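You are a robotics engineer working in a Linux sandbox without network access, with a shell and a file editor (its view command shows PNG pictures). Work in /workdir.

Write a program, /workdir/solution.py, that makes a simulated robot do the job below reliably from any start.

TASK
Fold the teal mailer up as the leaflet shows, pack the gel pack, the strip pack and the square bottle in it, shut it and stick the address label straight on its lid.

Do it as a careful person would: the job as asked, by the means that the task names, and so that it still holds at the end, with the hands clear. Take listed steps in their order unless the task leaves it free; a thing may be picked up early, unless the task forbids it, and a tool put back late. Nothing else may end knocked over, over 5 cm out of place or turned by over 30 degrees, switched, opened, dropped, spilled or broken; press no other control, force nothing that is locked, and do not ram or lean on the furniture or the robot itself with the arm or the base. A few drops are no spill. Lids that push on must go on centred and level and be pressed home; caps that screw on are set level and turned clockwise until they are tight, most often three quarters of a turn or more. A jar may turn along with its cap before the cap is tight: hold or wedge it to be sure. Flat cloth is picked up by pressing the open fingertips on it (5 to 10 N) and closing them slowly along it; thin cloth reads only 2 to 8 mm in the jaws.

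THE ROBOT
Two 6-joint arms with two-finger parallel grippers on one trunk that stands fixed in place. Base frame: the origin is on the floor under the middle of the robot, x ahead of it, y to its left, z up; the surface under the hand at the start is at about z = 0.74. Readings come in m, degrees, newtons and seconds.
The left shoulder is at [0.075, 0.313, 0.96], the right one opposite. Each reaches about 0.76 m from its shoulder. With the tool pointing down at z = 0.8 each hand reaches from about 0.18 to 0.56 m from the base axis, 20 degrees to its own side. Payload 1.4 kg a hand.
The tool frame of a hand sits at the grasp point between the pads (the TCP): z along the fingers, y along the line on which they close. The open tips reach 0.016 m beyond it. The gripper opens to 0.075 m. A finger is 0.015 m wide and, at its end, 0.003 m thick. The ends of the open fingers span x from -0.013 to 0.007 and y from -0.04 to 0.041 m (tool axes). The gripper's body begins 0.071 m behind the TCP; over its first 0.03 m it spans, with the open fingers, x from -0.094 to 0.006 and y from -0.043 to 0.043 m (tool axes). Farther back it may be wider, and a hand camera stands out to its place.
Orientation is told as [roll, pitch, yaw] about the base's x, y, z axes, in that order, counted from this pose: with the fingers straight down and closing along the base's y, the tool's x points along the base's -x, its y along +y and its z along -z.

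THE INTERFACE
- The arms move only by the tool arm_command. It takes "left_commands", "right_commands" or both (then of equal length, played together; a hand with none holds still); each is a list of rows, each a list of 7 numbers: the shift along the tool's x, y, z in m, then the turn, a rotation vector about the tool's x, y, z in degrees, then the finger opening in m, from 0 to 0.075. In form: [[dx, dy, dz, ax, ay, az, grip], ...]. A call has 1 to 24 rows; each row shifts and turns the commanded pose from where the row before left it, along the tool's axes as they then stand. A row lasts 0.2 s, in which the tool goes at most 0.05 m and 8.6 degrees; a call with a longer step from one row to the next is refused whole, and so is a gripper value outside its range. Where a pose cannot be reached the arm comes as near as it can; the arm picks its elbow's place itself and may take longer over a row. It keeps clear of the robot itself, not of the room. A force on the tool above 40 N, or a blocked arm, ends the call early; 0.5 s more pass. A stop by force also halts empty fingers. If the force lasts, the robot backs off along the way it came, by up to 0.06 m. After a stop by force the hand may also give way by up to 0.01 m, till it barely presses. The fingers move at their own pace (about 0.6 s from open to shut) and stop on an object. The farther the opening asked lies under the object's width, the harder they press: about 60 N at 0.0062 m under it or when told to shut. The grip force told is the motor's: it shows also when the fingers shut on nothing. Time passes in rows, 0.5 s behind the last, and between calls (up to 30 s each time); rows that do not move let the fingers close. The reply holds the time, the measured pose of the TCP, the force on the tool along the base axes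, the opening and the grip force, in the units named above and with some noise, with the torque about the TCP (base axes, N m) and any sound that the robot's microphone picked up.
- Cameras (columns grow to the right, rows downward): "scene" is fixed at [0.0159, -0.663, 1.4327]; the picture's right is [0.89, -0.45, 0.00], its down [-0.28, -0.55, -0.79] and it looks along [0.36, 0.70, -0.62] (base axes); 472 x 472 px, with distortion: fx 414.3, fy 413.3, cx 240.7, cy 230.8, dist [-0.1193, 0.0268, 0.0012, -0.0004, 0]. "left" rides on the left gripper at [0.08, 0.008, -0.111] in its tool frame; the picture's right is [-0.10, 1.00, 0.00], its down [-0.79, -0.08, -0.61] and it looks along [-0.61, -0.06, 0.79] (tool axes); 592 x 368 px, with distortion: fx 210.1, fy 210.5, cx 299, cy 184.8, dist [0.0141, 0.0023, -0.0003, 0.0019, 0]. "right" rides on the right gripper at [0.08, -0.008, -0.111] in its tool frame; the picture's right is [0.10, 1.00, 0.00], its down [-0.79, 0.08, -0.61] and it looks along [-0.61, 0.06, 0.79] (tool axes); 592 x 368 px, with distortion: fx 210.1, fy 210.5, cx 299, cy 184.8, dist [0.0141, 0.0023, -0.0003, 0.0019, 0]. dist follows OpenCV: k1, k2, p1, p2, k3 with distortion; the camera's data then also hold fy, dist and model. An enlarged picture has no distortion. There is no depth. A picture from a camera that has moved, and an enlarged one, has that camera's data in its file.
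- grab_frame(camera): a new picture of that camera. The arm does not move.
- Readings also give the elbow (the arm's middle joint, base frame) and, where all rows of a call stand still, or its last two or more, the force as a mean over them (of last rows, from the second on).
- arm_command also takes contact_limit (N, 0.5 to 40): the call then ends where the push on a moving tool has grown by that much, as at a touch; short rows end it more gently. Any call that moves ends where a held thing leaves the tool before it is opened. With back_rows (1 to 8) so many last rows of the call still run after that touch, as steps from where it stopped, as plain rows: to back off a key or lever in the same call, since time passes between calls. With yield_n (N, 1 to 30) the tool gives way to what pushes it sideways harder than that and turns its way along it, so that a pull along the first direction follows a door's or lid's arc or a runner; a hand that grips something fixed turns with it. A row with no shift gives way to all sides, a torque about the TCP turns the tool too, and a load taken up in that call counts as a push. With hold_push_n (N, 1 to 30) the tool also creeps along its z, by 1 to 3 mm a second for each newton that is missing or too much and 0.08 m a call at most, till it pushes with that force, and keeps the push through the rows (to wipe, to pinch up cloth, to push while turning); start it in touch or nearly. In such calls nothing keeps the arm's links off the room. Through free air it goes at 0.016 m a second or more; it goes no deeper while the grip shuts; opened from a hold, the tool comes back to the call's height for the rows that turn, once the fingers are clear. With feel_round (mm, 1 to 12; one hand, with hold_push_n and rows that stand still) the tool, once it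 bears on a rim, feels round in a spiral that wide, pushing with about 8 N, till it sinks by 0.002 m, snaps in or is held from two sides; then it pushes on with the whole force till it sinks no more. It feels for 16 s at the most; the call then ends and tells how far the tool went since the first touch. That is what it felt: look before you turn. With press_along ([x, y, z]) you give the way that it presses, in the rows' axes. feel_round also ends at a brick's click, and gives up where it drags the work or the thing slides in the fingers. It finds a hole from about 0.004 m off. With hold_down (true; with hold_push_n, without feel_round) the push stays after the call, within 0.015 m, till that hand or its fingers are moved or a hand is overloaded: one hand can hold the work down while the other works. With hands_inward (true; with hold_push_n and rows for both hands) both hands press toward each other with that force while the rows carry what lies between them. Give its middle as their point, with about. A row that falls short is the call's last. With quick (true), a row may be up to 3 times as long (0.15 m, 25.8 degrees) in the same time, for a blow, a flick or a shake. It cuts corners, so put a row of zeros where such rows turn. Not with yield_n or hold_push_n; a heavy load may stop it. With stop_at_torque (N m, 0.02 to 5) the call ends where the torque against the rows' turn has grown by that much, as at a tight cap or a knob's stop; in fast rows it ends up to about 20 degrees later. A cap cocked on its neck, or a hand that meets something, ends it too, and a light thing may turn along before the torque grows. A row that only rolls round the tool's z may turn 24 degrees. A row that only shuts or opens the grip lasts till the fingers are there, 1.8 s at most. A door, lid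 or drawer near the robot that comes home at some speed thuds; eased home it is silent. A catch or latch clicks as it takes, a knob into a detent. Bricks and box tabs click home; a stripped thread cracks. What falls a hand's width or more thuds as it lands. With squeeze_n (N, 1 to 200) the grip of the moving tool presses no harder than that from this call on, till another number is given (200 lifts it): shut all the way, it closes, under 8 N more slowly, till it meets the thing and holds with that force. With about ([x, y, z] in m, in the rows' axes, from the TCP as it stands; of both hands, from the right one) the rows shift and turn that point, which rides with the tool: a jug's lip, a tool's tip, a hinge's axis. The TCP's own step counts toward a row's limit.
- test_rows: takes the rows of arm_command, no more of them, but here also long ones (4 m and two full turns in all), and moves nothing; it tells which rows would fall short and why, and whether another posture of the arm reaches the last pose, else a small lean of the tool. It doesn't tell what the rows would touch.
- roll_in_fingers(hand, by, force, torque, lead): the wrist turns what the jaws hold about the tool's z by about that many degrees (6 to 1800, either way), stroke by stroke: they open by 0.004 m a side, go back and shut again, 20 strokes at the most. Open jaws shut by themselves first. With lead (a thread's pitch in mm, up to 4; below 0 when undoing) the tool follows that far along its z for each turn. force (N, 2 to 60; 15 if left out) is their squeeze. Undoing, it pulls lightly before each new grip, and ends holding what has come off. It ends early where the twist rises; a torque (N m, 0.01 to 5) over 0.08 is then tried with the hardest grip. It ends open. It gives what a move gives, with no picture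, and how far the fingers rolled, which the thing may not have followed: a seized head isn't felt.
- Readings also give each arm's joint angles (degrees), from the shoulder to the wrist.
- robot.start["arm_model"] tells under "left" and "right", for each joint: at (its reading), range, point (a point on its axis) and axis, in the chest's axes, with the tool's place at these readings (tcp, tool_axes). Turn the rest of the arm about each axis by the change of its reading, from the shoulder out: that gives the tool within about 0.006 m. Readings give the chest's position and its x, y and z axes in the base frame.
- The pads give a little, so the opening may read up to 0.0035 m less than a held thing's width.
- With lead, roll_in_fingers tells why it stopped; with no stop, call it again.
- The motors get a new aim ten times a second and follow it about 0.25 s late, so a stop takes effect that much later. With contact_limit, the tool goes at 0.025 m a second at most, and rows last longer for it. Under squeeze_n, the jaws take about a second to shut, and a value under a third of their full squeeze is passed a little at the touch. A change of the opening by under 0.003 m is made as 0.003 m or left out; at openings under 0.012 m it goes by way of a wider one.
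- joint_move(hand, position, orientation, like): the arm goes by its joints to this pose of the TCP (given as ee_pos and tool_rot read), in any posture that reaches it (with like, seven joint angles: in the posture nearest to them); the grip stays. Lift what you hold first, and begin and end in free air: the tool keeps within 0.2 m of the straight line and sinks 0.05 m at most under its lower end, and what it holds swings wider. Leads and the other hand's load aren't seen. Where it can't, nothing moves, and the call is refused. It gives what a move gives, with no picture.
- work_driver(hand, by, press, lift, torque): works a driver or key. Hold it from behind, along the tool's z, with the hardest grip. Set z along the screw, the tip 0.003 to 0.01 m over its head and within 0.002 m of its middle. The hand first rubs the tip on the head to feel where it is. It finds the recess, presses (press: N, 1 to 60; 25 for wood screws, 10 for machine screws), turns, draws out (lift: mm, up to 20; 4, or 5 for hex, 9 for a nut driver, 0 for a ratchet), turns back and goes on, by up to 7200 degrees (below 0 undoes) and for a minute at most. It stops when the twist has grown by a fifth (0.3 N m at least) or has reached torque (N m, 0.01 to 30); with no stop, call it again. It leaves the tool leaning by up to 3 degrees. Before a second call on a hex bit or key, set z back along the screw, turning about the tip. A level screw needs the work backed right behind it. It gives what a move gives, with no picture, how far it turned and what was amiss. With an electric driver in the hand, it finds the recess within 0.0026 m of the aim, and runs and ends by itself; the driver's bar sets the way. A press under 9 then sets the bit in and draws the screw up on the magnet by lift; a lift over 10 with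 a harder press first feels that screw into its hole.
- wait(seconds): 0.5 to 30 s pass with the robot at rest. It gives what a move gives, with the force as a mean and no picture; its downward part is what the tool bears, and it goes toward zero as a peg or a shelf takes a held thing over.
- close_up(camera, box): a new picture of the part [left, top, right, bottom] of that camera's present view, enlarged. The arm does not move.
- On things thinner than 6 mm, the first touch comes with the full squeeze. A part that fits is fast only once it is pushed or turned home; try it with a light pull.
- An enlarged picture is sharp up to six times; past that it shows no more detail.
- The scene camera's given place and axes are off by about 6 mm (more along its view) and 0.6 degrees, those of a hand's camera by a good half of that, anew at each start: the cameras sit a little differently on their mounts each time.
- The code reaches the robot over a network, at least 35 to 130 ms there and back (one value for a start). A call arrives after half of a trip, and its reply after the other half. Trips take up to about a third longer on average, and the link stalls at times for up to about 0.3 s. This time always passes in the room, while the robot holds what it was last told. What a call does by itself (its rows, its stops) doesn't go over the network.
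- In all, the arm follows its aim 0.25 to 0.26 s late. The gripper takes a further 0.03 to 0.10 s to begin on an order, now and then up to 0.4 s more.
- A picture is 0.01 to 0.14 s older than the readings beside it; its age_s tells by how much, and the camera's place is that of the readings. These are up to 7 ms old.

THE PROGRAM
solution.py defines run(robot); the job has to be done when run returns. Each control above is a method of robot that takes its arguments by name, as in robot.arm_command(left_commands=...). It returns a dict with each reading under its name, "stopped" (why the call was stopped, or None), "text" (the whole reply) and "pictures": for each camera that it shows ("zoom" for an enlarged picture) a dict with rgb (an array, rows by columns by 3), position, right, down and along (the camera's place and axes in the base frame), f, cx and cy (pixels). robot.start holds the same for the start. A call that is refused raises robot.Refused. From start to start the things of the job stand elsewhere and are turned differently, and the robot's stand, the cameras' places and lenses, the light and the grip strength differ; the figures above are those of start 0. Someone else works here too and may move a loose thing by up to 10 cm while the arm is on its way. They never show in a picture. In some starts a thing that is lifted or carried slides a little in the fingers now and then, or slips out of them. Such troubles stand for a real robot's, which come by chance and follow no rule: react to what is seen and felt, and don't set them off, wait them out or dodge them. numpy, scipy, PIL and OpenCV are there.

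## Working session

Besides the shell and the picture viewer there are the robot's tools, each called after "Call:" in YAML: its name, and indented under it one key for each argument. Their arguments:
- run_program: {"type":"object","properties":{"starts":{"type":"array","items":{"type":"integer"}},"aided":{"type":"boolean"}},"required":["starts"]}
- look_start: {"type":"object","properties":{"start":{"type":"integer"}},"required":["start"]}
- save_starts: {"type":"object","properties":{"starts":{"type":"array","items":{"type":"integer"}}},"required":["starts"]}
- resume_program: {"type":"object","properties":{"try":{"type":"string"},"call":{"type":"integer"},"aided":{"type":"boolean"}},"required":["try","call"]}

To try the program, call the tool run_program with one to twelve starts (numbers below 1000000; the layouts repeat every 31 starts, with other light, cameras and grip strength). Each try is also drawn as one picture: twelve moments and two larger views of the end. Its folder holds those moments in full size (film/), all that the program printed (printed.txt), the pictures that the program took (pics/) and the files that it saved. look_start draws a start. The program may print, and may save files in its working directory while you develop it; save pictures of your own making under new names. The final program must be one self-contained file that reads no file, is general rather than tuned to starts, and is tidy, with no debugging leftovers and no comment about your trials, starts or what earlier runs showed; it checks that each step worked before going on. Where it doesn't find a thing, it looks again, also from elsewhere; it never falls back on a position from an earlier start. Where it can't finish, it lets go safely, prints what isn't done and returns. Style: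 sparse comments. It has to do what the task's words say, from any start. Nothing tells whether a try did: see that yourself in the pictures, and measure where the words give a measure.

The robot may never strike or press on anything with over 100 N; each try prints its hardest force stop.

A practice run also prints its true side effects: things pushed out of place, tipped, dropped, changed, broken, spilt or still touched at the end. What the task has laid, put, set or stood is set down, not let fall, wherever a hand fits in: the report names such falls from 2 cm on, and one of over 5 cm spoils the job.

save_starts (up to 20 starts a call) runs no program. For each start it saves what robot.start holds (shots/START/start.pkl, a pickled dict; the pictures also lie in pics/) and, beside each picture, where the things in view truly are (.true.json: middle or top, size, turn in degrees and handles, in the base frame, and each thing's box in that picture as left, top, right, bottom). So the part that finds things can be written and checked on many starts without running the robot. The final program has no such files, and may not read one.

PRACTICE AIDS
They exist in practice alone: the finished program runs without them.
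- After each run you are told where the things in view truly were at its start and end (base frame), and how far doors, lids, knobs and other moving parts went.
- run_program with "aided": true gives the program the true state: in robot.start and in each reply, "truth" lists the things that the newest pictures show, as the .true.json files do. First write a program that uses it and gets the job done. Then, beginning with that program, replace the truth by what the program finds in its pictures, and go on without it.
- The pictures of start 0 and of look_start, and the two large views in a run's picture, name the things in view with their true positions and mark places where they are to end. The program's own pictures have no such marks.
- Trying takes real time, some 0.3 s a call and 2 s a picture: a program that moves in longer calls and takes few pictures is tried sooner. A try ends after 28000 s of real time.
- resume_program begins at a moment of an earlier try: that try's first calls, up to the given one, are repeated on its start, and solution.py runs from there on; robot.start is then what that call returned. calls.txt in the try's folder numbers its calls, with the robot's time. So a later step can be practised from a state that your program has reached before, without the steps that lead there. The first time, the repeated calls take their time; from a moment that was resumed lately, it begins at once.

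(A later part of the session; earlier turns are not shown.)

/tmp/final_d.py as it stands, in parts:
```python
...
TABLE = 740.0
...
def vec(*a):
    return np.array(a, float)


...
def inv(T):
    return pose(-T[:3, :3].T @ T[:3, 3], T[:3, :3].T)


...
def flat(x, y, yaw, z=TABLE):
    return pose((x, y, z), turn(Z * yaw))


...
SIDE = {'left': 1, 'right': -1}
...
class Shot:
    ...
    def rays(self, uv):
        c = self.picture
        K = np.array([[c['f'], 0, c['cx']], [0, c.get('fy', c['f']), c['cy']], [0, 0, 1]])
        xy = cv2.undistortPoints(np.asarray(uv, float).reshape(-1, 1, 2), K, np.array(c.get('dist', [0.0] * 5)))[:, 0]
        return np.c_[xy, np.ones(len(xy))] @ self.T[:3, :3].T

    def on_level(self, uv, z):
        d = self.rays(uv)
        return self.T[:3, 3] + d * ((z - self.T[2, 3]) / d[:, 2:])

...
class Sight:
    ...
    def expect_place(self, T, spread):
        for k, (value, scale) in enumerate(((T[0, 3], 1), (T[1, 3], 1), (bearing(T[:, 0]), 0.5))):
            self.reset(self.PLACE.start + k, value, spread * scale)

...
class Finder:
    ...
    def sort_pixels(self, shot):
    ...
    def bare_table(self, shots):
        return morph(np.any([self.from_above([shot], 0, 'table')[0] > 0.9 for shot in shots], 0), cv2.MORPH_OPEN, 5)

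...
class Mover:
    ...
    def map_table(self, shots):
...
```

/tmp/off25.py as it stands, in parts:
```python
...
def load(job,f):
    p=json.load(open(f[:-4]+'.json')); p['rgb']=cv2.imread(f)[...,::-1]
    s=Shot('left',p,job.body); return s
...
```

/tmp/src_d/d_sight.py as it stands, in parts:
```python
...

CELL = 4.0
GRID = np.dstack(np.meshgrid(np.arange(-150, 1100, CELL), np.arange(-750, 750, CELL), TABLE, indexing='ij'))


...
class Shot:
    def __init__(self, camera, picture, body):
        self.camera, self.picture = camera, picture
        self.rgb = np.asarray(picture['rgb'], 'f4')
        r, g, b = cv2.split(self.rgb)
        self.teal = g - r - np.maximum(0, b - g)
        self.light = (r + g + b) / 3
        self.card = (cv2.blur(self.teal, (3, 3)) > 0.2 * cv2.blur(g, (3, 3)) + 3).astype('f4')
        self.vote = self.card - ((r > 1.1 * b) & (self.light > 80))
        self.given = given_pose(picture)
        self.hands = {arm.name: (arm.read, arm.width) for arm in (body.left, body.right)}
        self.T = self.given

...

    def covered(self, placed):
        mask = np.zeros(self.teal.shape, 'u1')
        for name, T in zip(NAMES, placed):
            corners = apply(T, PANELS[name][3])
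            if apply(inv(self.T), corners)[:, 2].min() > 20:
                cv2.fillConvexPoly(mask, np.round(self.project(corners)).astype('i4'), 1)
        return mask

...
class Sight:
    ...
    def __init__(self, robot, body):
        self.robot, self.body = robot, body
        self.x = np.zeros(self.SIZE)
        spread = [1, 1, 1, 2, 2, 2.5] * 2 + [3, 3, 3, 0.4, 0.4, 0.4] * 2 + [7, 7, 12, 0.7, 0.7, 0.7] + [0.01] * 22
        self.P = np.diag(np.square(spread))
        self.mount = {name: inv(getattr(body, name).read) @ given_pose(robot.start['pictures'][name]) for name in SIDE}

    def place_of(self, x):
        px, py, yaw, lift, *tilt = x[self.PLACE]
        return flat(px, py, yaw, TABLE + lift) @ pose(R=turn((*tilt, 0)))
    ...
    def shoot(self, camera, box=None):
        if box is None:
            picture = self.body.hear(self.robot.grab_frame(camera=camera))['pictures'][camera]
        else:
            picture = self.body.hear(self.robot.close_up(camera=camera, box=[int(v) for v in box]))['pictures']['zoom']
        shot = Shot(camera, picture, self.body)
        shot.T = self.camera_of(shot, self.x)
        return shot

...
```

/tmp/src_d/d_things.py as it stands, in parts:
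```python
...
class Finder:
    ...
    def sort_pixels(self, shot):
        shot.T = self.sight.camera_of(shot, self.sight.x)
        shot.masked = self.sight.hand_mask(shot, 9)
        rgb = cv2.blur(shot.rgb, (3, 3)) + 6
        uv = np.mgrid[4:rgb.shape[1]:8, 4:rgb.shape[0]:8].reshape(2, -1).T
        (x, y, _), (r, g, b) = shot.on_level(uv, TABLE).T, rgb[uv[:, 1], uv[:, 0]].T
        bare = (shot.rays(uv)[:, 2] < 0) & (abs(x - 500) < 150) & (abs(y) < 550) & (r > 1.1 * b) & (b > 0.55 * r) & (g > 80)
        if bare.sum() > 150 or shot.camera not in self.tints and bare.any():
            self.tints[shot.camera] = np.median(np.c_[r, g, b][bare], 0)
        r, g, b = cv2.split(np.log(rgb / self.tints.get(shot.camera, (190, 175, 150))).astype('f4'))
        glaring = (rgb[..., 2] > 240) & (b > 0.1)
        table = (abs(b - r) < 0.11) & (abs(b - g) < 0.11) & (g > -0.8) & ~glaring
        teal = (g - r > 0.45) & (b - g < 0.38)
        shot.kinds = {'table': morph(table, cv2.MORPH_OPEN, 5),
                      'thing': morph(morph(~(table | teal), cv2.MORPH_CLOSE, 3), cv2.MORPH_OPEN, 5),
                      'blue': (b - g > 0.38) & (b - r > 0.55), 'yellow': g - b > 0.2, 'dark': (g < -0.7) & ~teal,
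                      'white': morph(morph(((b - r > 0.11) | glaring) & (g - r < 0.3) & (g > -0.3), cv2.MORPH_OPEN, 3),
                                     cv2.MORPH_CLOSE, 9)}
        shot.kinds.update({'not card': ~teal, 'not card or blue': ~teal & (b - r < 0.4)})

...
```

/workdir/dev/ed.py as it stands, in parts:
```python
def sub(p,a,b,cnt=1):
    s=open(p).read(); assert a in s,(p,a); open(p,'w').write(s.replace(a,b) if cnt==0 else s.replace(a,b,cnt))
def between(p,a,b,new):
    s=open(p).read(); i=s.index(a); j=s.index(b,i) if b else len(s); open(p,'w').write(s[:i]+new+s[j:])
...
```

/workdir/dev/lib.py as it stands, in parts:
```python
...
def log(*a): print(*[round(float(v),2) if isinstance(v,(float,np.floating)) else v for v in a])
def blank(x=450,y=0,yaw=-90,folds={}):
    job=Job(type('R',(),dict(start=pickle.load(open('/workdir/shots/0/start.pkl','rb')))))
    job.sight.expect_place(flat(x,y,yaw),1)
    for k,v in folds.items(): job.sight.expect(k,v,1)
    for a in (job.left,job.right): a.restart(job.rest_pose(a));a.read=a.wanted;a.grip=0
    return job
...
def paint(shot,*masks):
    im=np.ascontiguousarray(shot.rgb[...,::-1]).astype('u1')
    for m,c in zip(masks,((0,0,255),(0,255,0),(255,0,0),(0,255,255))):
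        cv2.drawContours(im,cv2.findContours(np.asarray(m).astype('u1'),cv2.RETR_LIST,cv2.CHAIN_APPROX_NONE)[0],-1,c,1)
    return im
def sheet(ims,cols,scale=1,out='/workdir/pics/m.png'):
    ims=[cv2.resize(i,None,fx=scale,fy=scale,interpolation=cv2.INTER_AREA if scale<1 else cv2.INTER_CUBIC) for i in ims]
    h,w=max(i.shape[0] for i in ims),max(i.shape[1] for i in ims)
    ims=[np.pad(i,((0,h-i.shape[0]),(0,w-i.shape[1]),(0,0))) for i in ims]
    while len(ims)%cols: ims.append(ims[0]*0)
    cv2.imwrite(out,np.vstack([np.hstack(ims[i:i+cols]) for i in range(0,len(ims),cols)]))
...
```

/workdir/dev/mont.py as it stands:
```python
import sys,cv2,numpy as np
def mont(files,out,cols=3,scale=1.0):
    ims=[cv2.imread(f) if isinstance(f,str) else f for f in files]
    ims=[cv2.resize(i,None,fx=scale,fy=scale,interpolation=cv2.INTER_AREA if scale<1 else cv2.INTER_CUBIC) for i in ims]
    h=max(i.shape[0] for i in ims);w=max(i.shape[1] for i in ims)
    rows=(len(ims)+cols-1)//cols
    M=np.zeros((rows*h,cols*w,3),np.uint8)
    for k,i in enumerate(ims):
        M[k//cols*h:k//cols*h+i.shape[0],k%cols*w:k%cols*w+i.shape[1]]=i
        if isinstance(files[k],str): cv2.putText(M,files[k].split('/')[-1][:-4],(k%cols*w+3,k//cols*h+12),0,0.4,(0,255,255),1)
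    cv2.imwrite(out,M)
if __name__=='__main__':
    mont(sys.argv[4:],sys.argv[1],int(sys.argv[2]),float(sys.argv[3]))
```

```bash
cd /workdir && cat >> dev/lib.py <<'E'
def final_shots(folder, numbers):
    """Shots from the pictures of a run of the final build."""
    import json
    job=blank(); out=[]
    for n in numbers:
        f=glob.glob(f'{folder}/pics/{n:03d}_*.json')[0]; cam=f.split('_')[-1][:-5]
        pic={**json.load(open(f)),'rgb':cv2.imread(f[:-4]+'png')[...,::-1]}
        shot=Shot(cam,pic,job.body)
        if cam!='scene':
            shot.hands={cam:(shot.given@inv(job.sight.mount[cam]),0)}
        out.append(shot)
    return job,out
E
cat > /tmp/t1.py <<'E'
exec(open('/workdir/dev/lib.py').read())
import json
rows=[]
for f in sorted(glob.glob('/workdir/shots/*/start.pkl')):
    st=pickle.load(open(f,'rb')); job=blank()
    for cam,pic in st['pictures'].items():
        shot=Shot(cam,pic,job.body); rgb=cv2.blur(shot.rgb,(3,3))+6
        uv=np.mgrid[4:rgb.shape[1]:8,4:rgb.shape[0]:8].reshape(2,-1).T
        (x,y,_),(r,g,b)=shot.on_level(uv,TABLE).T,rgb[uv[:,1],uv[:,0]].T
        m=(shot.rays(uv)[:,2]<0)&(abs(x-500)<150)&(abs(y)<550)&(g>80)&(g<1.25*r)
        t=np.median(np.c_[r,g,b][m],0); rows.append((t[0]/t[2],t[1]/t[2],t[1],m.sum(),f.split('/')[3],cam))
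rows.sort()
for r in rows[:8]+rows[-4:]: print(np.round(r[:3],2).tolist(),r[3:])
a=np.array([r[:2] for r in rows]); print(len(a),np.log(a).mean(0)*100,np.log(a).std(0)*100)
E
python3 /tmp/t1.py
cat > /tmp/t2.py <<'E'
exec(open('/workdir/dev/lib.py').read())
job,shots=final_shots('/workdir/runs/151_start1048',(2,3,5,6,9,10,11))
job.sight.expect_place(flat(461,-190,-86),1)
for s in shots: job.finder.sort_pixels(s)
print(job.finder.tints)
bare=job.finder.bare_table(shots)
job.map_table(shots)
im=np.full((700,800,3),255,'u1')
b=cv2.resize(bare.astype('u1')*60,None,fx=4,fy=4,interpolation=0)[::-1,::-1][250:950,:800]
im-=b[...,None]
for k,c in zip(job.things,((0,0,0),(200,0,200),(255,0,0),(0,200,200),(0,150,0),(100,100,100),(0,0,255))):
    for p in job.things[k]: cv2.circle(im,(int(750-p[1]),int(850-p[0])),1,c,-1)
cv2.circle(im,(750-448,850-426),8,(0,0,0),1)
sheet([im,np.vstack([paint(shots[k],shots[k].kinds['table']) for k in (0,2)])],2)
E
rm -f pics/m.png; python3 /tmp/t2.py
```

```text
[1.0399999618530273, 1.1100000143051147, 172.11000061035156] (np.int64(620), '1041', 'right')
[1.0700000524520874, 1.1100000143051147, 191.94000244140625] (np.int64(524), '2000', 'left')
[1.0800000429153442, 1.0700000524520874, 153.11000061035156] (np.int64(269), '2006', 'left')
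[1.100000023841858, 1.090000033378601, 169.11000061035156] (np.int64(500), '2010', 'right')
[1.1299999952316284, 1.1200000047683716, 158.11000061035156] (np.int64(300), '5', 'left')
[1.1299999952316284, 1.149999976158142, 202.11000061035156] (np.int64(519), '2001', 'scene')
[1.1399999856948853, 1.090000033378601, 168.55999755859375] (np.int64(494), '2006', 'right')
[1.149999976158142, 1.1299999952316284, 169.55999755859375] (np.int64(518), '17', 'scene')
[1.4500000476837158, 1.25, 168.55999755859375] (np.int64(413), '12', 'scene')
[1.5, 1.2699999809265137, 126.77999877929688] (np.int64(552), '16', 'left')
[1.5299999713897705, 1.3300000429153442, 142.88999938964844] (np.int64(316), '22', 'left')
[1.899999976158142, 1.3799999952316284, 153.0] (np.int64(593), '2015', 'left')
153 [23.7 16.3] [7.  3.6]
{'left': array([165.4, 159.5, 138.8], dtype=float32), 'right': array([183.2, 172.4, 145.8], dtype=float32), 'scene': array([167.9, 164.1, 144.2], dtype=float32)}
edge 300.0 112
find gel pack 0.9 
find strip pack 0.78 
find square bottle 0.91 
find address label 0.92 
```

View /workdir/pics/m.png

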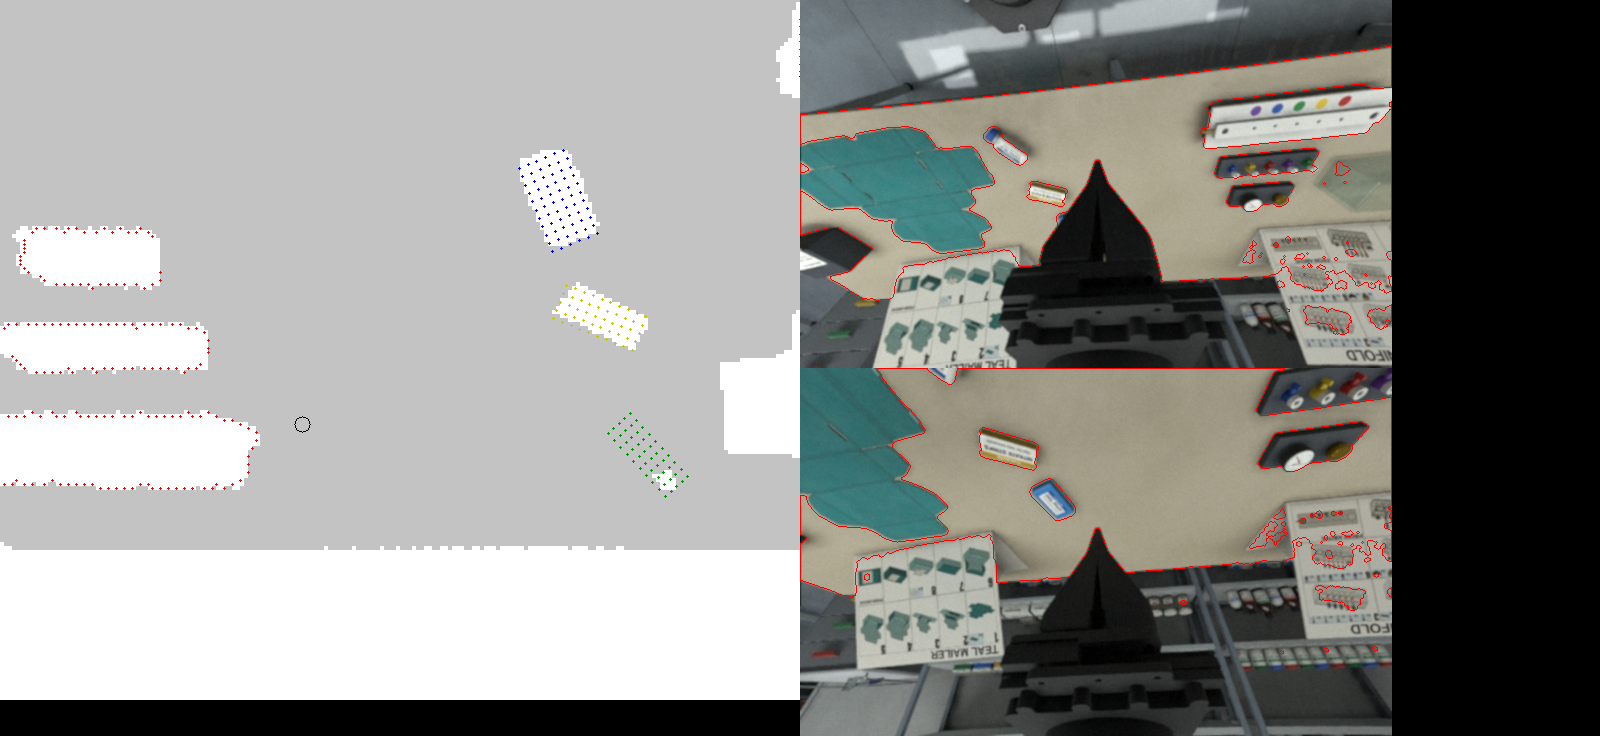

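```bash
cd /workdir && rm -f pics/m.png && python3 dev/mont.py pics/m.png 3 0.8 shots/2015/pics/000_left.png shots/2015/pics/000_right.png shots/2015/pics/000_scene.png shots/2000/pics/000_left.png shots/2006/pics/000_left.png shots/2010/pics/000_right.png
```

```text
(no output)
```

View /workdir/pics/m.png

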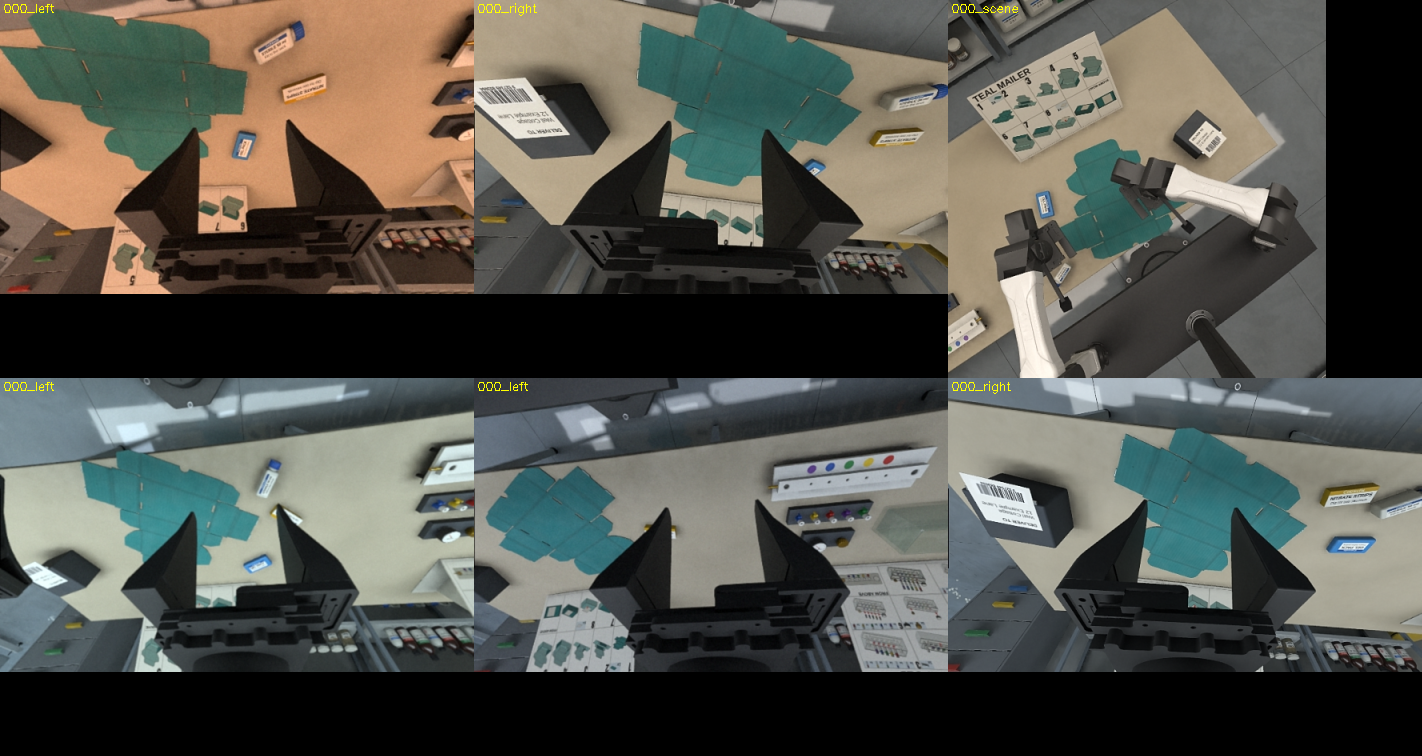

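Call:
save_starts:
  starts: [2019,2020,2021,2022,2023,2024,2025,2026,2027,2028,2029,2030,2031,2032,2033,2034,2035,2036,2037,2038]

```text
shots/2019: start.pkl, pics/000_scene.true.json, pics/000_right.true.json, pics/000_left.true.json
shots/2020: start.pkl, pics/000_scene.true.json, pics/000_right.true.json, pics/000_left.true.json
shots/2021: start.pkl, pics/000_scene.true.json, pics/000_right.true.json, pics/000_left.true.json
shots/2022: start.pkl, pics/000_scene.true.json, pics/000_right.true.json, pics/000_left.true.json
shots/2023: start.pkl, pics/000_scene.true.json, pics/000_right.true.json, pics/000_left.true.json
shots/2024: start.pkl, pics/000_scene.true.json, pics/000_right.true.json, pics/000_left.true.json
shots/2025: start.pkl, pics/000_scene.true.json, pics/000_right.true.json, pics/000_left.true.json
shots/2026: start.pkl, pics/000_scene.true.json, pics/000_right.true.json, pics/000_left.true.json
shots/2027: start.pkl, pics/000_scene.true.json, pics/000_right.true.json, pics/000_left.true.json
shots/2028: start.pkl, pics/000_scene.true.json, pics/000_right.true.json, pics/000_left.true.json
shots/2029: start.pkl, pics/000_scene.true.json, pics/000_right.true.json, pics/000_left.true.json
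shots/2030: start.pkl, pics/000_scene.true.json, pics/000_right.true.json, pics/000_left.true.json
shots/2031: start.pkl, pics/000_scene.true.json, pics/000_right.true.json, pics/000_left.true.json
shots/2032: start.pkl, pics/000_scene.true.json, pics/000_right.true.json, pics/000_left.true.json
shots/2033: start.pkl, pics/000_scene.true.json, pics/000_right.true.json, pics/000_left.true.json
shots/2034: start.pkl, pics/000_scene.true.json, pics/000_right.true.json, pics/000_left.true.json
shots/2035: start.pkl, pics/000_scene.true.json, pics/000_right.true.json, pics/000_left.true.json
shots/2036: start.pkl, pics/000_scene.true.json, pics/000_right.true.json, pics/000_left.true.json
shots/2037: start.pkl, pics/000_scene.true.json, pics/000_right.true.json, pics/000_left.true.json
shots/2038: start.pkl, pics/000_scene.true.json, pics/000_right.true.json, pics/000_left.true.json
```

Call:
save_starts:
  starts: [2039,2040,2041,2042,2043,2044,2045,2046,2047,2048,2049,2050,2051,2052,2053,2054,2055,2056,2057,2058]

```text
shots/2039: start.pkl, pics/000_scene.true.json, pics/000_right.true.json, pics/000_left.true.json
shots/2040: start.pkl, pics/000_scene.true.json, pics/000_right.true.json, pics/000_left.true.json
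shots/2041: start.pkl, pics/000_scene.true.json, pics/000_right.true.json, pics/000_left.true.json
shots/2042: start.pkl, pics/000_scene.true.json, pics/000_right.true.json, pics/000_left.true.json
shots/2043: start.pkl, pics/000_scene.true.json, pics/000_right.true.json, pics/000_left.true.json
shots/2044: start.pkl, pics/000_scene.true.json, pics/000_right.true.json, pics/000_left.true.json
shots/2045: start.pkl, pics/000_scene.true.json, pics/000_right.true.json, pics/000_left.true.json
shots/2046: start.pkl, pics/000_scene.true.json, pics/000_right.true.json, pics/000_left.true.json
shots/2047: start.pkl, pics/000_scene.true.json, pics/000_right.true.json, pics/000_left.true.json
shots/2048: start.pkl, pics/000_scene.true.json, pics/000_right.true.json, pics/000_left.true.json
shots/2049: start.pkl, pics/000_scene.true.json, pics/000_right.true.json, pics/000_left.true.json
shots/2050: start.pkl, pics/000_scene.true.json, pics/000_right.true.json, pics/000_left.true.json
shots/2051: start.pkl, pics/000_scene.true.json, pics/000_right.true.json, pics/000_left.true.json
shots/2052: start.pkl, pics/000_scene.true.json, pics/000_right.true.json, pics/000_left.true.json
shots/2053: start.pkl, pics/000_scene.true.json, pics/000_right.true.json, pics/000_left.true.json
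shots/2054: start.pkl, pics/000_scene.true.json, pics/000_right.true.json, pics/000_left.true.json
shots/2055: start.pkl, pics/000_scene.true.json, pics/000_right.true.json, pics/000_left.true.json
shots/2056: start.pkl, pics/000_scene.true.json, pics/000_right.true.json, pics/000_left.true.json
shots/2057: start.pkl, pics/000_scene.true.json, pics/000_right.true.json, pics/000_left.true.json
shots/2058: start.pkl, pics/000_scene.true.json, pics/000_right.true.json, pics/000_left.true.json
```

```bash
cd /workdir && grep -l "plan pulling" runs/*/log.txt | sed 's/.*_start//;s/\/.*//' | awk '{print $1%31}' | sort -n | uniq -c | tr '\n' ' '; cat > /tmp/ed1.py <<'E'
exec(open('/workdir/dev/ed.py').read())
S='/workdir/src/d_sight.py'; T='/workdir/src/d_things.py'; P='/workdir/src/h_pack.py'
sub(S,"CELL = 4.0\n","CELL = 4.0\nTABLE_COLOUR = vec(190, 176, 150)\n")
sub(S,"""    def __init__(self, camera, picture, body):
        self.camera, self.picture = camera, picture
        self.rgb = np.asarray(picture['rgb'], 'f4')
        r, g, b = cv2.split(self.rgb)
""","""    def __init__(self, camera, picture, body, gain=1):
        self.camera, self.picture = camera, picture
        self.rgb = np.asarray(picture['rgb'], 'f4')
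        r, g, b = cv2.split(self.rgb * np.float32(gain))
""")
sub(S,"""    def covered(self, placed):""","""    def table_colours(self):
        \"\"\"The colours of bright pixels that look at the middle of the table.\"\"\"
        height, width = self.light.shape
        uv = np.mgrid[4:width:8, 4:height:8].reshape(2, -1).T
        (x, y, _), colours = self.on_level(uv, TABLE).T, cv2.blur(self.rgb, (3, 3))[uv[:, 1], uv[:, 0]] + 6
        return colours[(self.rays(uv)[:, 2] < 0) & (abs(x - 500) < 150) & (abs(y) < 550) & (colours[:, 1] > 80)]

    def balance(self):
        \"\"\"The gains that take the camera's cast off the commonest colour that is not teal, the table's.\"\"\"
        colours = self.table_colours()
        hues = np.log(colours / colours[:, 1:2])[colours[:, 1] < 1.4 * colours[:, 0]]
        if len(hues) < 30:
            return np.ones(3)
        alike = abs(hues[:, None] - hues).max(2) < 0.035
        return TABLE_COLOUR / TABLE_COLOUR[1] / np.exp(hues[alike[alike.sum(1).argmax()]].mean(0))

    def covered(self, placed):""")
sub(S,"""for name in SIDE}

    def place_of""","""for name in SIDE}
        self.gains = {name: Shot(name, robot.start['pictures'][name], body).balance() for name in self.MOUNT}

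    def place_of""")
sub(S,"shot = Shot(camera, picture, self.body)","shot = Shot(camera, picture, self.body, self.gains[camera])")
between(T,"        rgb = cv2.blur(shot.rgb, (3, 3)) + 6\n","        glaring =","""        rgb, colours, gain = cv2.blur(shot.rgb, (3, 3)) + 6, shot.table_colours(), self.sight.gains[shot.camera]
        r, g, b = (colours * gain).T
        bare = (r > 1.1 * b) & (b > 0.55 * r)
        if bare.sum() > 150 or shot.camera not in self.tints and bare.any():
            self.tints[shot.camera] = np.median(colours[bare], 0)
        r, g, b = cv2.split(np.log(rgb / self.tints.get(shot.camera, TABLE_COLOUR / gain)).astype('f4'))
""")
E
cat dev/ed.py; python3 /tmp/ed1.py; sed -n 48,68p src/d_things.py
```

```text
      3 5       6 12       1 13       3 14       8 15       4 16       4 18       4 23       1 25       4 30 def sub(p,a,b,cnt=1):
    s=open(p).read(); assert a in s,(p,a); open(p,'w').write(s.replace(a,b) if cnt==0 else s.replace(a,b,cnt))
def between(p,a,b,new):
    s=open(p).read(); i=s.index(a); j=s.index(b,i) if b else len(s); open(p,'w').write(s[:i]+new+s[j:])
A,B,M,R,D,E,F=('/workdir/src/'+n+'.py' for n in 'a_geom b_arm c_model c_room d_sight e_job f_fold'.split())
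G='/workdir/src/g_lid.py'
    def __init__(self, sight):
        self.sight, self.tints, self.free = sight, {}, np.ones(GRID.shape[:2], bool)

    def sort_pixels(self, shot):
        shot.T = self.sight.camera_of(shot, self.sight.x)
        shot.masked = self.sight.hand_mask(shot, 9)
        rgb, colours, gain = cv2.blur(shot.rgb, (3, 3)) + 6, shot.table_colours(), self.sight.gains[shot.camera]
        r, g, b = (colours * gain).T
        bare = (r > 1.1 * b) & (b > 0.55 * r)
        if bare.sum() > 150 or shot.camera not in self.tints and bare.any():
            self.tints[shot.camera] = np.median(colours[bare], 0)
        r, g, b = cv2.split(np.log(rgb / self.tints.get(shot.camera, TABLE_COLOUR / gain)).astype('f4'))
        glaring = (rgb[..., 2] > 240) & (b > 0.1)
        table = (abs(b - r) < 0.11) & (abs(b - g) < 0.11) & (g > -0.8) & ~glaring
        teal = (g - r > 0.45) & (b - g < 0.38)
        shot.kinds = {'table': morph(table, cv2.MORPH_OPEN, 5),
                      'thing': morph(morph(~(table | teal), cv2.MORPH_CLOSE, 3), cv2.MORPH_OPEN, 5),
                      'blue': (b - g > 0.38) & (b - r > 0.55), 'yellow': g - b > 0.2, 'dark': (g < -0.7) & ~teal,
                      'white': morph(morph(((b - r > 0.11) | glaring) & (g - r < 0.3) & (g > -0.3), cv2.MORPH_OPEN, 3),
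                                     cv2.MORPH_CLOSE, 9)}
        shot.kinds.update({'not card': ~teal, 'not card or blue': ~teal & (b - r < 0.4)})
```

```bash
cd /workdir && ls src dev exp | head -150 && wc -l src/*.py && diff -rq src /tmp/src_d
```

```text
dev:
build.py
calib.pkl
calib.py
calib2.py
devtools.py
dry.py
dryall.sh
ed.py
final.py
geom.py
items.py
last.sh
latch.py
layouts.pkl
lib.py
logs.sh
maps.pkl
mont.py
old_f_fold.py
old_sweep.py
part.sh
pries.sh
rect.py
show.sh
summ.py
sysid.py
sysid2.py
sysid3.py
t.py
tips.py
top.py
trunk.py
var.sh

exp:
e1.py
e10.py
e11.py
e12.py
e13.py
e14.py
e15.py
e16.py
e17.py
e18.py
e19.py
e2.py
e20.py
e21.py
e22.py
e23.py
e24.py
e25.py
e26.py
e27.py
e28.py
e29.py
e3.py
e30.py
e31.py
e32.py
e33.py
e34.py
e35.py
e36.py
e37.py
e38.py
e39.py
e4.py
e40.py
e41.py
e42.py
e43.py
e44.py
e45.py
e46.py
e47.py
e48.py
e49.py
e5.py
e50.py
e51.py
e52.py
e53.py
e54.py
e55.py
e56.py
e57.py
e58.py
e6.py
e60.py
e61.py
e62.py
e63.py
e64.py
e65.py
e66.py
e67.py
e68.py
e69.py
e7.py
e70.py
e71.py
e72.py
e73.py
e74.py
e75.py
e8.py
e80.py
e81.py
e9.py

src:
a_geom.py
b_arm.py
c_model.py
c_room.py
d_sight.py
d_things.py
e_job.py
f_fold.py
g_lid.py
h_pack.py
j_label.py
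    93 src/a_geom.py
   225 src/b_arm.py
    75 src/c_model.py
   122 src/c_room.py
   318 src/d_sight.py
   167 src/d_things.py
   256 src/e_job.py
   680 src/f_fold.py
   183 src/g_lid.py
   279 src/h_pack.py
   446 src/j_label.py
  2844 total
Files src/d_sight.py and /tmp/src_d/d_sight.py differ
Files src/d_things.py and /tmp/src_d/d_things.py differ
```

```bash
cd /workdir && cat src/h_pack.py
```

```text
# ---------------------------------------------------------------- the things to pack

# Where each lies in the mailer, how the hand leans as it sets it down, and how far before that place it comes down.
SLOTS = {GEL: (flat(-21, -5, 0, 3), -4, 0), STRIPS: (flat(-24, -5, 0, 20), -4, 0), BOTTLE: (flat(50, 12, 90, 3), 43, 10)}
# A kind of pixel, and the least share of its top that a packed thing shows it on; the front wall hides much of the bottle.
PACKED = {GEL: ('blue', 0.2), STRIPS: ('not card or blue', 0.6), BOTTLE: ('not card', 0.05)}
CLEAR_FROM = 335
# With the elbow's angle under this, the hand swings on for a while after a move.
STRETCHED = 55


def grasp(name, place, flip, lean):
    """The fingertips across a thing that lies at this place."""
    height = SIZES[name][2]
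    tip = max(6, height - 13)
    return place @ hand((cos(flip) * (height - tip) / 2 * np.tan(np.radians(lean)), 0, tip), flip, lean)


class Packer(Closer):
    carried = None

    def pick_aims(self, name, place, *stance):
        T, wide = grasp(name, place, *stance), min(75, SIZES[name][1] + 30)
        return [Aim(in_reach(self.left, backed(T, 75)), wide), Aim(T, wide, touch=(name,)),
                Aim(shifted(T, Z * 38), SIZES[name][1], touch=(name,))]

    def holds(self, name):
        return -3.5 < self.left.width - SIZES[name][1] < 3

    def glance(self, arm):
        if inverse(arm.side, arm.read)[0][2] < STRETCHED:
            self.body.note(self.robot.wait(seconds=2))
        shot = self.sight.shoot(arm.name)
        self.finder.sort_pixels(shot)
        return shot

    def spot(self, name):
        """Looks again from where the left hand is; tells whether the thing still lies where it was."""
        arm, old = self.left, self.places[name]
        if not self.find(name, [self.glance(arm)], old):
            self.seek(name)
            return False
        change = inv(old) @ self.places[name]
        if abs(bearing(change[:, 0])) > 90:
            self.note_thing(name, self.places[name] @ flat(0, 0, 180, 0))
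        return np.linalg.norm(change[:2, 3]) < 20 and abs(wrap(bearing(change[:, 0]), 180)) < 15

    def pick(self, name, flip, lean):
        arm = self.left
        views = [backed(grasp(name, self.places[name], flip, less), 75) for less in np.linspace(min(lean, 5), lean, 8)]
        view = next((T for T in views if arm.room(T) > 6), in_reach(arm, views[-1]))
        self.travel(arm, Aim(view, min(75, SIZES[name][1] + 30)), rest=1)
        if not self.spot(name):
            return False
        above, there, lifted = self.pick_aims(name, self.places[name], flip, lean)
        if min(arm.room(there.T), arm.room(lifted.T)) < 3:
            return False
        self.go(arm, above, Aim(backed(there.T, 35), there.grip))
        self.go(arm, there, speed=90, rest=1)
        self.go(arm, Aim(there.T, 0), rest=8, squeeze_n=10)
        if arm.width > SIZES[name][1] + 1:
            self.go(arm, Aim(there.T, 0), rest=5)
        log('picked', name, arm.width, state(self, arm))
        self.in_hand = inv(arm.at) @ self.places[name]
        if self.holds(name):
            self.go(arm, Aim(lifted.T, 0), speed=80)
        if not self.holds(name):
            self.go(arm, Aim(arm.goal, there.grip), above, squeeze_n=200)
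            return False
        del self.things[name]
        self.carried = name, flip, lean
        return True

    def lower(self, name, T, *way):
        """Lowers the held thing till it rests; tells whether it has got down to its place."""
        arm = self.left
        self.go(arm, *(way or [shifted(T, Z * 10)]), speed=70, rest=1)
        if not self.holds(name):
            return False
        self.go(arm, Aim(T, 0, -Z * 1.5), speed=25, rest=1)
        log('down', name, state(self, arm))
        return arm.at[2, 3] < T[2, 3] + 9

    def release(self, name, place, T, play):
        arm = self.left
        self.go(arm, Aim(T, SIZES[name][1] + play), rest=3, squeeze_n=200)
        self.carried = None
        self.go(arm, backed(T, 30), in_reach(arm, backed(T, 85)), speed=90)
        self.note_thing(name, place)

    def put_back(self, name, *stance):
        """Returns the thing to where it was taken; False if it has left the fingers."""
        arm, (above, there, lifted) = self.left, self.pick_aims(name, self.places[name], *stance)
        if not self.holds(name):
            self.carried = None
            self.go(arm, Aim(arm.goal, above.grip), squeeze_n=200)
            return False
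        self.travel(arm, Aim(lifted.T, 0))
        rests = self.lower(name, there.T)
        self.release(name, self.places[name], there.T, 25)
        return rests

    def handy(self, name, place):
        """Whether a thing that lies here can be taken as it must be held for packing."""
        def free(aim):
            return self.left.room(aim.T) > 5 and Posture(1, aim.T, aim.grip).trunk_gap() > 12

        return (np.hypot(*place[:2, 3] - (60, 300)) < 510
                and any(all(map(free, self.pick_aims(name, place, flip, SLOTS[name][1]))) for flip in (0, 180)))

    def free_spots(self, name, clear_from):
        """Places beside the work, the nearest first."""
        others = cKDTree(np.vstack([points for other, points in self.things.items() if other != name])[:, :2])
        spots, start = [], self.places[name]
        xs, ys = np.arange(max(self.edge + 45, 290), 540, 15), np.arange(clear_from + 35, 560, 15)
        for x, y, yaw in block(xs, ys, range(0, 360, 30)):
            spot = flat(x, y, yaw)
            corners = apply(spot, corners_of(name))
            if corners[:, 1].min() > clear_from + 15 and corners[:, 0].min() > self.edge + 15 and np.hypot(x - 60, y - 300) < 490:
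                gap = others.query(solid(spot, SIZES[name], 25)[:, :2])[0].min()
                cost = np.linalg.norm((spot - start)[:2, 3]) / 5 + abs(wrap(yaw - bearing(start[:, 0]))) / 4
                spots += [(cost + 10 * max(0, 45 - gap) - min(y, 505) / 4, x, y, yaw)] * int(gap > 14)
        spots = (flat(*spot[1:]) for spot in sorted(spots))
        return list(itertools.islice((spot for spot in spots if self.handy(name, spot)), 31))

    def pull_near(self, name):
        """Hooks the shut fingertips behind a thing that lies too far out to be grasped, and draws it nearer."""
        arm = self.left

        def pulling(side, yaw, lean, beyond):
            place = self.places[name]
            out = unit((place[:3, 3] - (60, 300, 0)) * (1, 1, 0))
            across = place[:3, 1] * np.sign(place[:3, 1] @ out)
            T = hand(place[:3, 3] + across * (SIZES[name][1] / 2 + beyond) + Z * 7, bearing(out) + side * yaw, lean, bearing(out))
            drawn = shifted(T, -unit(across + out) * (beyond + 60))
            over = shifted(T, Z * (SIZES[name][2] + 8) - out * 10)
            return [{arm: aim} for aim in (Aim(in_reach(arm, backed(over, 50)), 0), Aim(over, 0), Aim(T, 0),
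                                           Aim(drawn, 0, touch=(name,)), Aim(shifted(drawn, Z * 55 + out * 5), 0, touch=(name,)))]

        try:
            stance = self.plan(pulling, (40, 42, 32), (50, 20, 22), SIGNS[1])
        except NoRoom:
            raise Failure(f'the {name} lies out of reach') from None
        self.travel(arm, pulling(*stance)[0][arm], rest=1)
        if self.spot(name):
            self.go(arm, *[scene[arm] for scene in pulling(*stance)[1:]], speed=70, rest=1)
            self.go(arm, in_reach(arm, backed(arm.goal, 50)), rest=1)
            self.note_thing(name, shifted(self.places[name], unit((vec(60, 300, TABLE) - self.places[name][:3, 3])) * 55))
            self.spot(name)

    def set_aside(self, name, clear_from=CLEAR_FROM):
        """Moves a thing that lies in the way of the folding, or too far out for packing, to a place beside the work."""
        arm = self.left
        for _ in range(9):
            if self.things[name][:, 1].min() > clear_from and self.handy(name, self.places[name]):
                return
            for limit in range(CLEAR_FROM, 250, -25):
                spots = self.free_spots(name, limit)
                if spots:
                    break
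            else:
                break
            clear_from, start = min(clear_from, limit), self.places[name]
            farther = shifted(start, 15 * unit(start[:3, 3] - (60, 300, TABLE)))
            log('spots', name, limit, len(spots))

            def moving(k, flip, lean):
                return [{arm: aim} for place in (farther, start, spots[k]) for aim in self.pick_aims(name, place, flip, lean)]

            try:
                choices = itertools.product({min(k, len(spots) - 1) for k in (0, 3, 10, 30)}, (0, 180))
                k, *stance = self.plan(moving, (10,), (32,), sorted(choices), 4)
            except NoRoom:
                self.pull_near(name)
                continue
            if self.pick(name, *stance):
                _, there, lifted = self.pick_aims(name, spots[k], *stance)
                self.go(arm, *joint_line(arm, arm.goal, lifted.T), speed=120)
                if self.lower(name, there.T):
                    self.release(name, spots[k], there.T, 25)
                    continue
                self.go(arm, lifted.T)
                if not self.put_back(name, *stance):
                    self.spot(name)
        raise Failure(f'the {name} cannot be moved aside')

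    def make_room(self):
        for name in sorted(SLOTS, key=lambda name: np.hypot(*self.places[name][:2, 3] - (60, 400))):
            self.set_aside(name)
        self.park(self.left)

    def slot_aims(self, name, lean, slid=0, **changes):
        place, (slot, _, ahead) = changes.get('place', self.sight.place), SLOTS[name]
        T, width = grasp(name, place @ slot @ pose(-X * slid), 0, lean), SIZES[name][1]
        over, changes = shifted(T, Z * 70 - place[:3, 1] * ahead), {**changes, 'back': 89, 'lid': 0}
        return [Aim(over, width, folds=changes), Aim(T, width, folds=changes, touch=[*SLOTS, *NAMES])]

    def way_in(self, name, lean):
        """Round the left wing and in over the wall, with less lean, which keeps the camera off the trunk."""
        T, y = self.slot_aims(name, 0.7 * lean)[0].T, SLOTS[name][0][1, 3] - 22
        return [pose(apply(self.sight.place, (*point, T[2, 3] - TABLE + abs(lean) / 3)), T)
                for point in ((-265, 50), (-190, y), (-35, y))]

    def slid_in_hand(self, name, flip):
        """How far the held thing lies off its place between the fingers, along its length."""
        expected = self.left.at @ self.in_hand
        shot = self.glance(self.left)
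        keep_shots(self, 'over', [shot])
        seen = self.finder.refine(name, [shot], expected, (0, 4), 'not card or blue' if name == STRIPS else 'not card')
        log('in hand', (inv(expected) @ seen)[:3, 3], rotvec(inv(expected) @ seen))
        return (inv(expected) @ seen)[0, 3] * cos(flip)

    def shows_inside(self, name):
        """Whether a thing that has left the fingers shows in the mailer, at its place or elsewhere."""
        shot, (kind, share) = self.glance(self.left), PACKED[name]
        keep_shots(self, 'inside', [shot])
        top = apply(self.sight.place @ SLOTS[name][0], shape_of(name)[0])
        log('shows', name, self.finder.cover([shot], [shot.kinds[kind] * (1 - shot.masked)], top) / max(1, self.finder.cover([shot], [1 - shot.masked], top)), in_box())
        if self.finder.cover([shot], [(shot.kinds[kind] - share) * (1 - shot.masked)], top) > 0:
            return True
        inside = (abs(apply(inv(self.sight.place), GRID)[..., :2]) < (70, 35)).all(2)
        return self.finder.search(name, [shot], inside, {})[0] > 0.45

    def lies_outside(self, name):
        with suppress(Failure):
            self.seek(name)
        return (abs((inv(self.sight.place) @ self.places[name])[:2, 3]) > (95, 55)).any()

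    def pack(self, name):
        arm, (slot, usual, _) = self.left, SLOTS[name]

        def packing(flip, lean):
            between = Aim(hand((380, 300, 900), 0), 0)
            aims = self.pick_aims(name, self.places[name], flip, lean) + [between] + self.slot_aims(name, lean)
            return [{arm: aim} for aim in aims]

        for _ in range(5):
            self.set_aside(name, -np.inf)
            flip, lean = self.plan(packing, (usual,), (6,), ((0,), (180,)))
            if not self.pick(name, flip, lean):
                continue
            self.look(self.right, moved=6)
            over, way = self.slot_aims(name, lean)[0].T, self.way_in(name, lean)
            self.go(arm, *joint_line(arm, arm.goal, in_reach(arm, shifted(arm.goal, Z * 35))), speed=120)
            self.travel(arm, Aim(way[0], 0), *way[1:], over, speed=120, rest=1)
            self.look(self.right, moved=8)
            slid = self.slid_in_hand(name, flip) if self.holds(name) else np.inf
            done = abs(slid) < 20
            if done:
                over, T = (aim.T for aim in self.slot_aims(name, lean, slid - np.clip(slid, -2, 2)))
                done = self.lower(name, T, over, shifted(over, -Z * 62), shifted(T, Z * 4))
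                if not done:
                    self.go(arm, over)
            if done:
                self.release(name, self.sight.place @ slot, T, 6.5)
            inside = not self.holds(name) and self.shows_inside(name)
            self.go(arm, *[shifted(T, Z * 15) for T in way[::-1]])
            if inside or done and not self.lies_outside(name):
                return self.note_thing(name, self.sight.place @ slot)
            if not done and not self.put_back(name, flip, lean):
                self.spot(name)
        raise Failure(f'the {name} cannot be packed')

    def fill(self):
        def filling(*there):
            away = Aim(self.rest_pose(self.right), 0)
            scenes = [{self.left: self.slot_aims(name, lean, place=flat(*there))[1], self.right: away}
                      for name, (_, lean, _) in SLOTS.items()]
            return scenes + [{self.right: self.holding(flat(*there))}]

        self.set_tray(flat(*self.plan(filling, (max(self.edge + 50, 385), 10, -50), (30, 60, 15))))
        save(self, 'tray')
        for name in SLOTS:
            self.pack(name)
        self.park(self.left)
        for name in SLOTS:
            del self.things[name]
```

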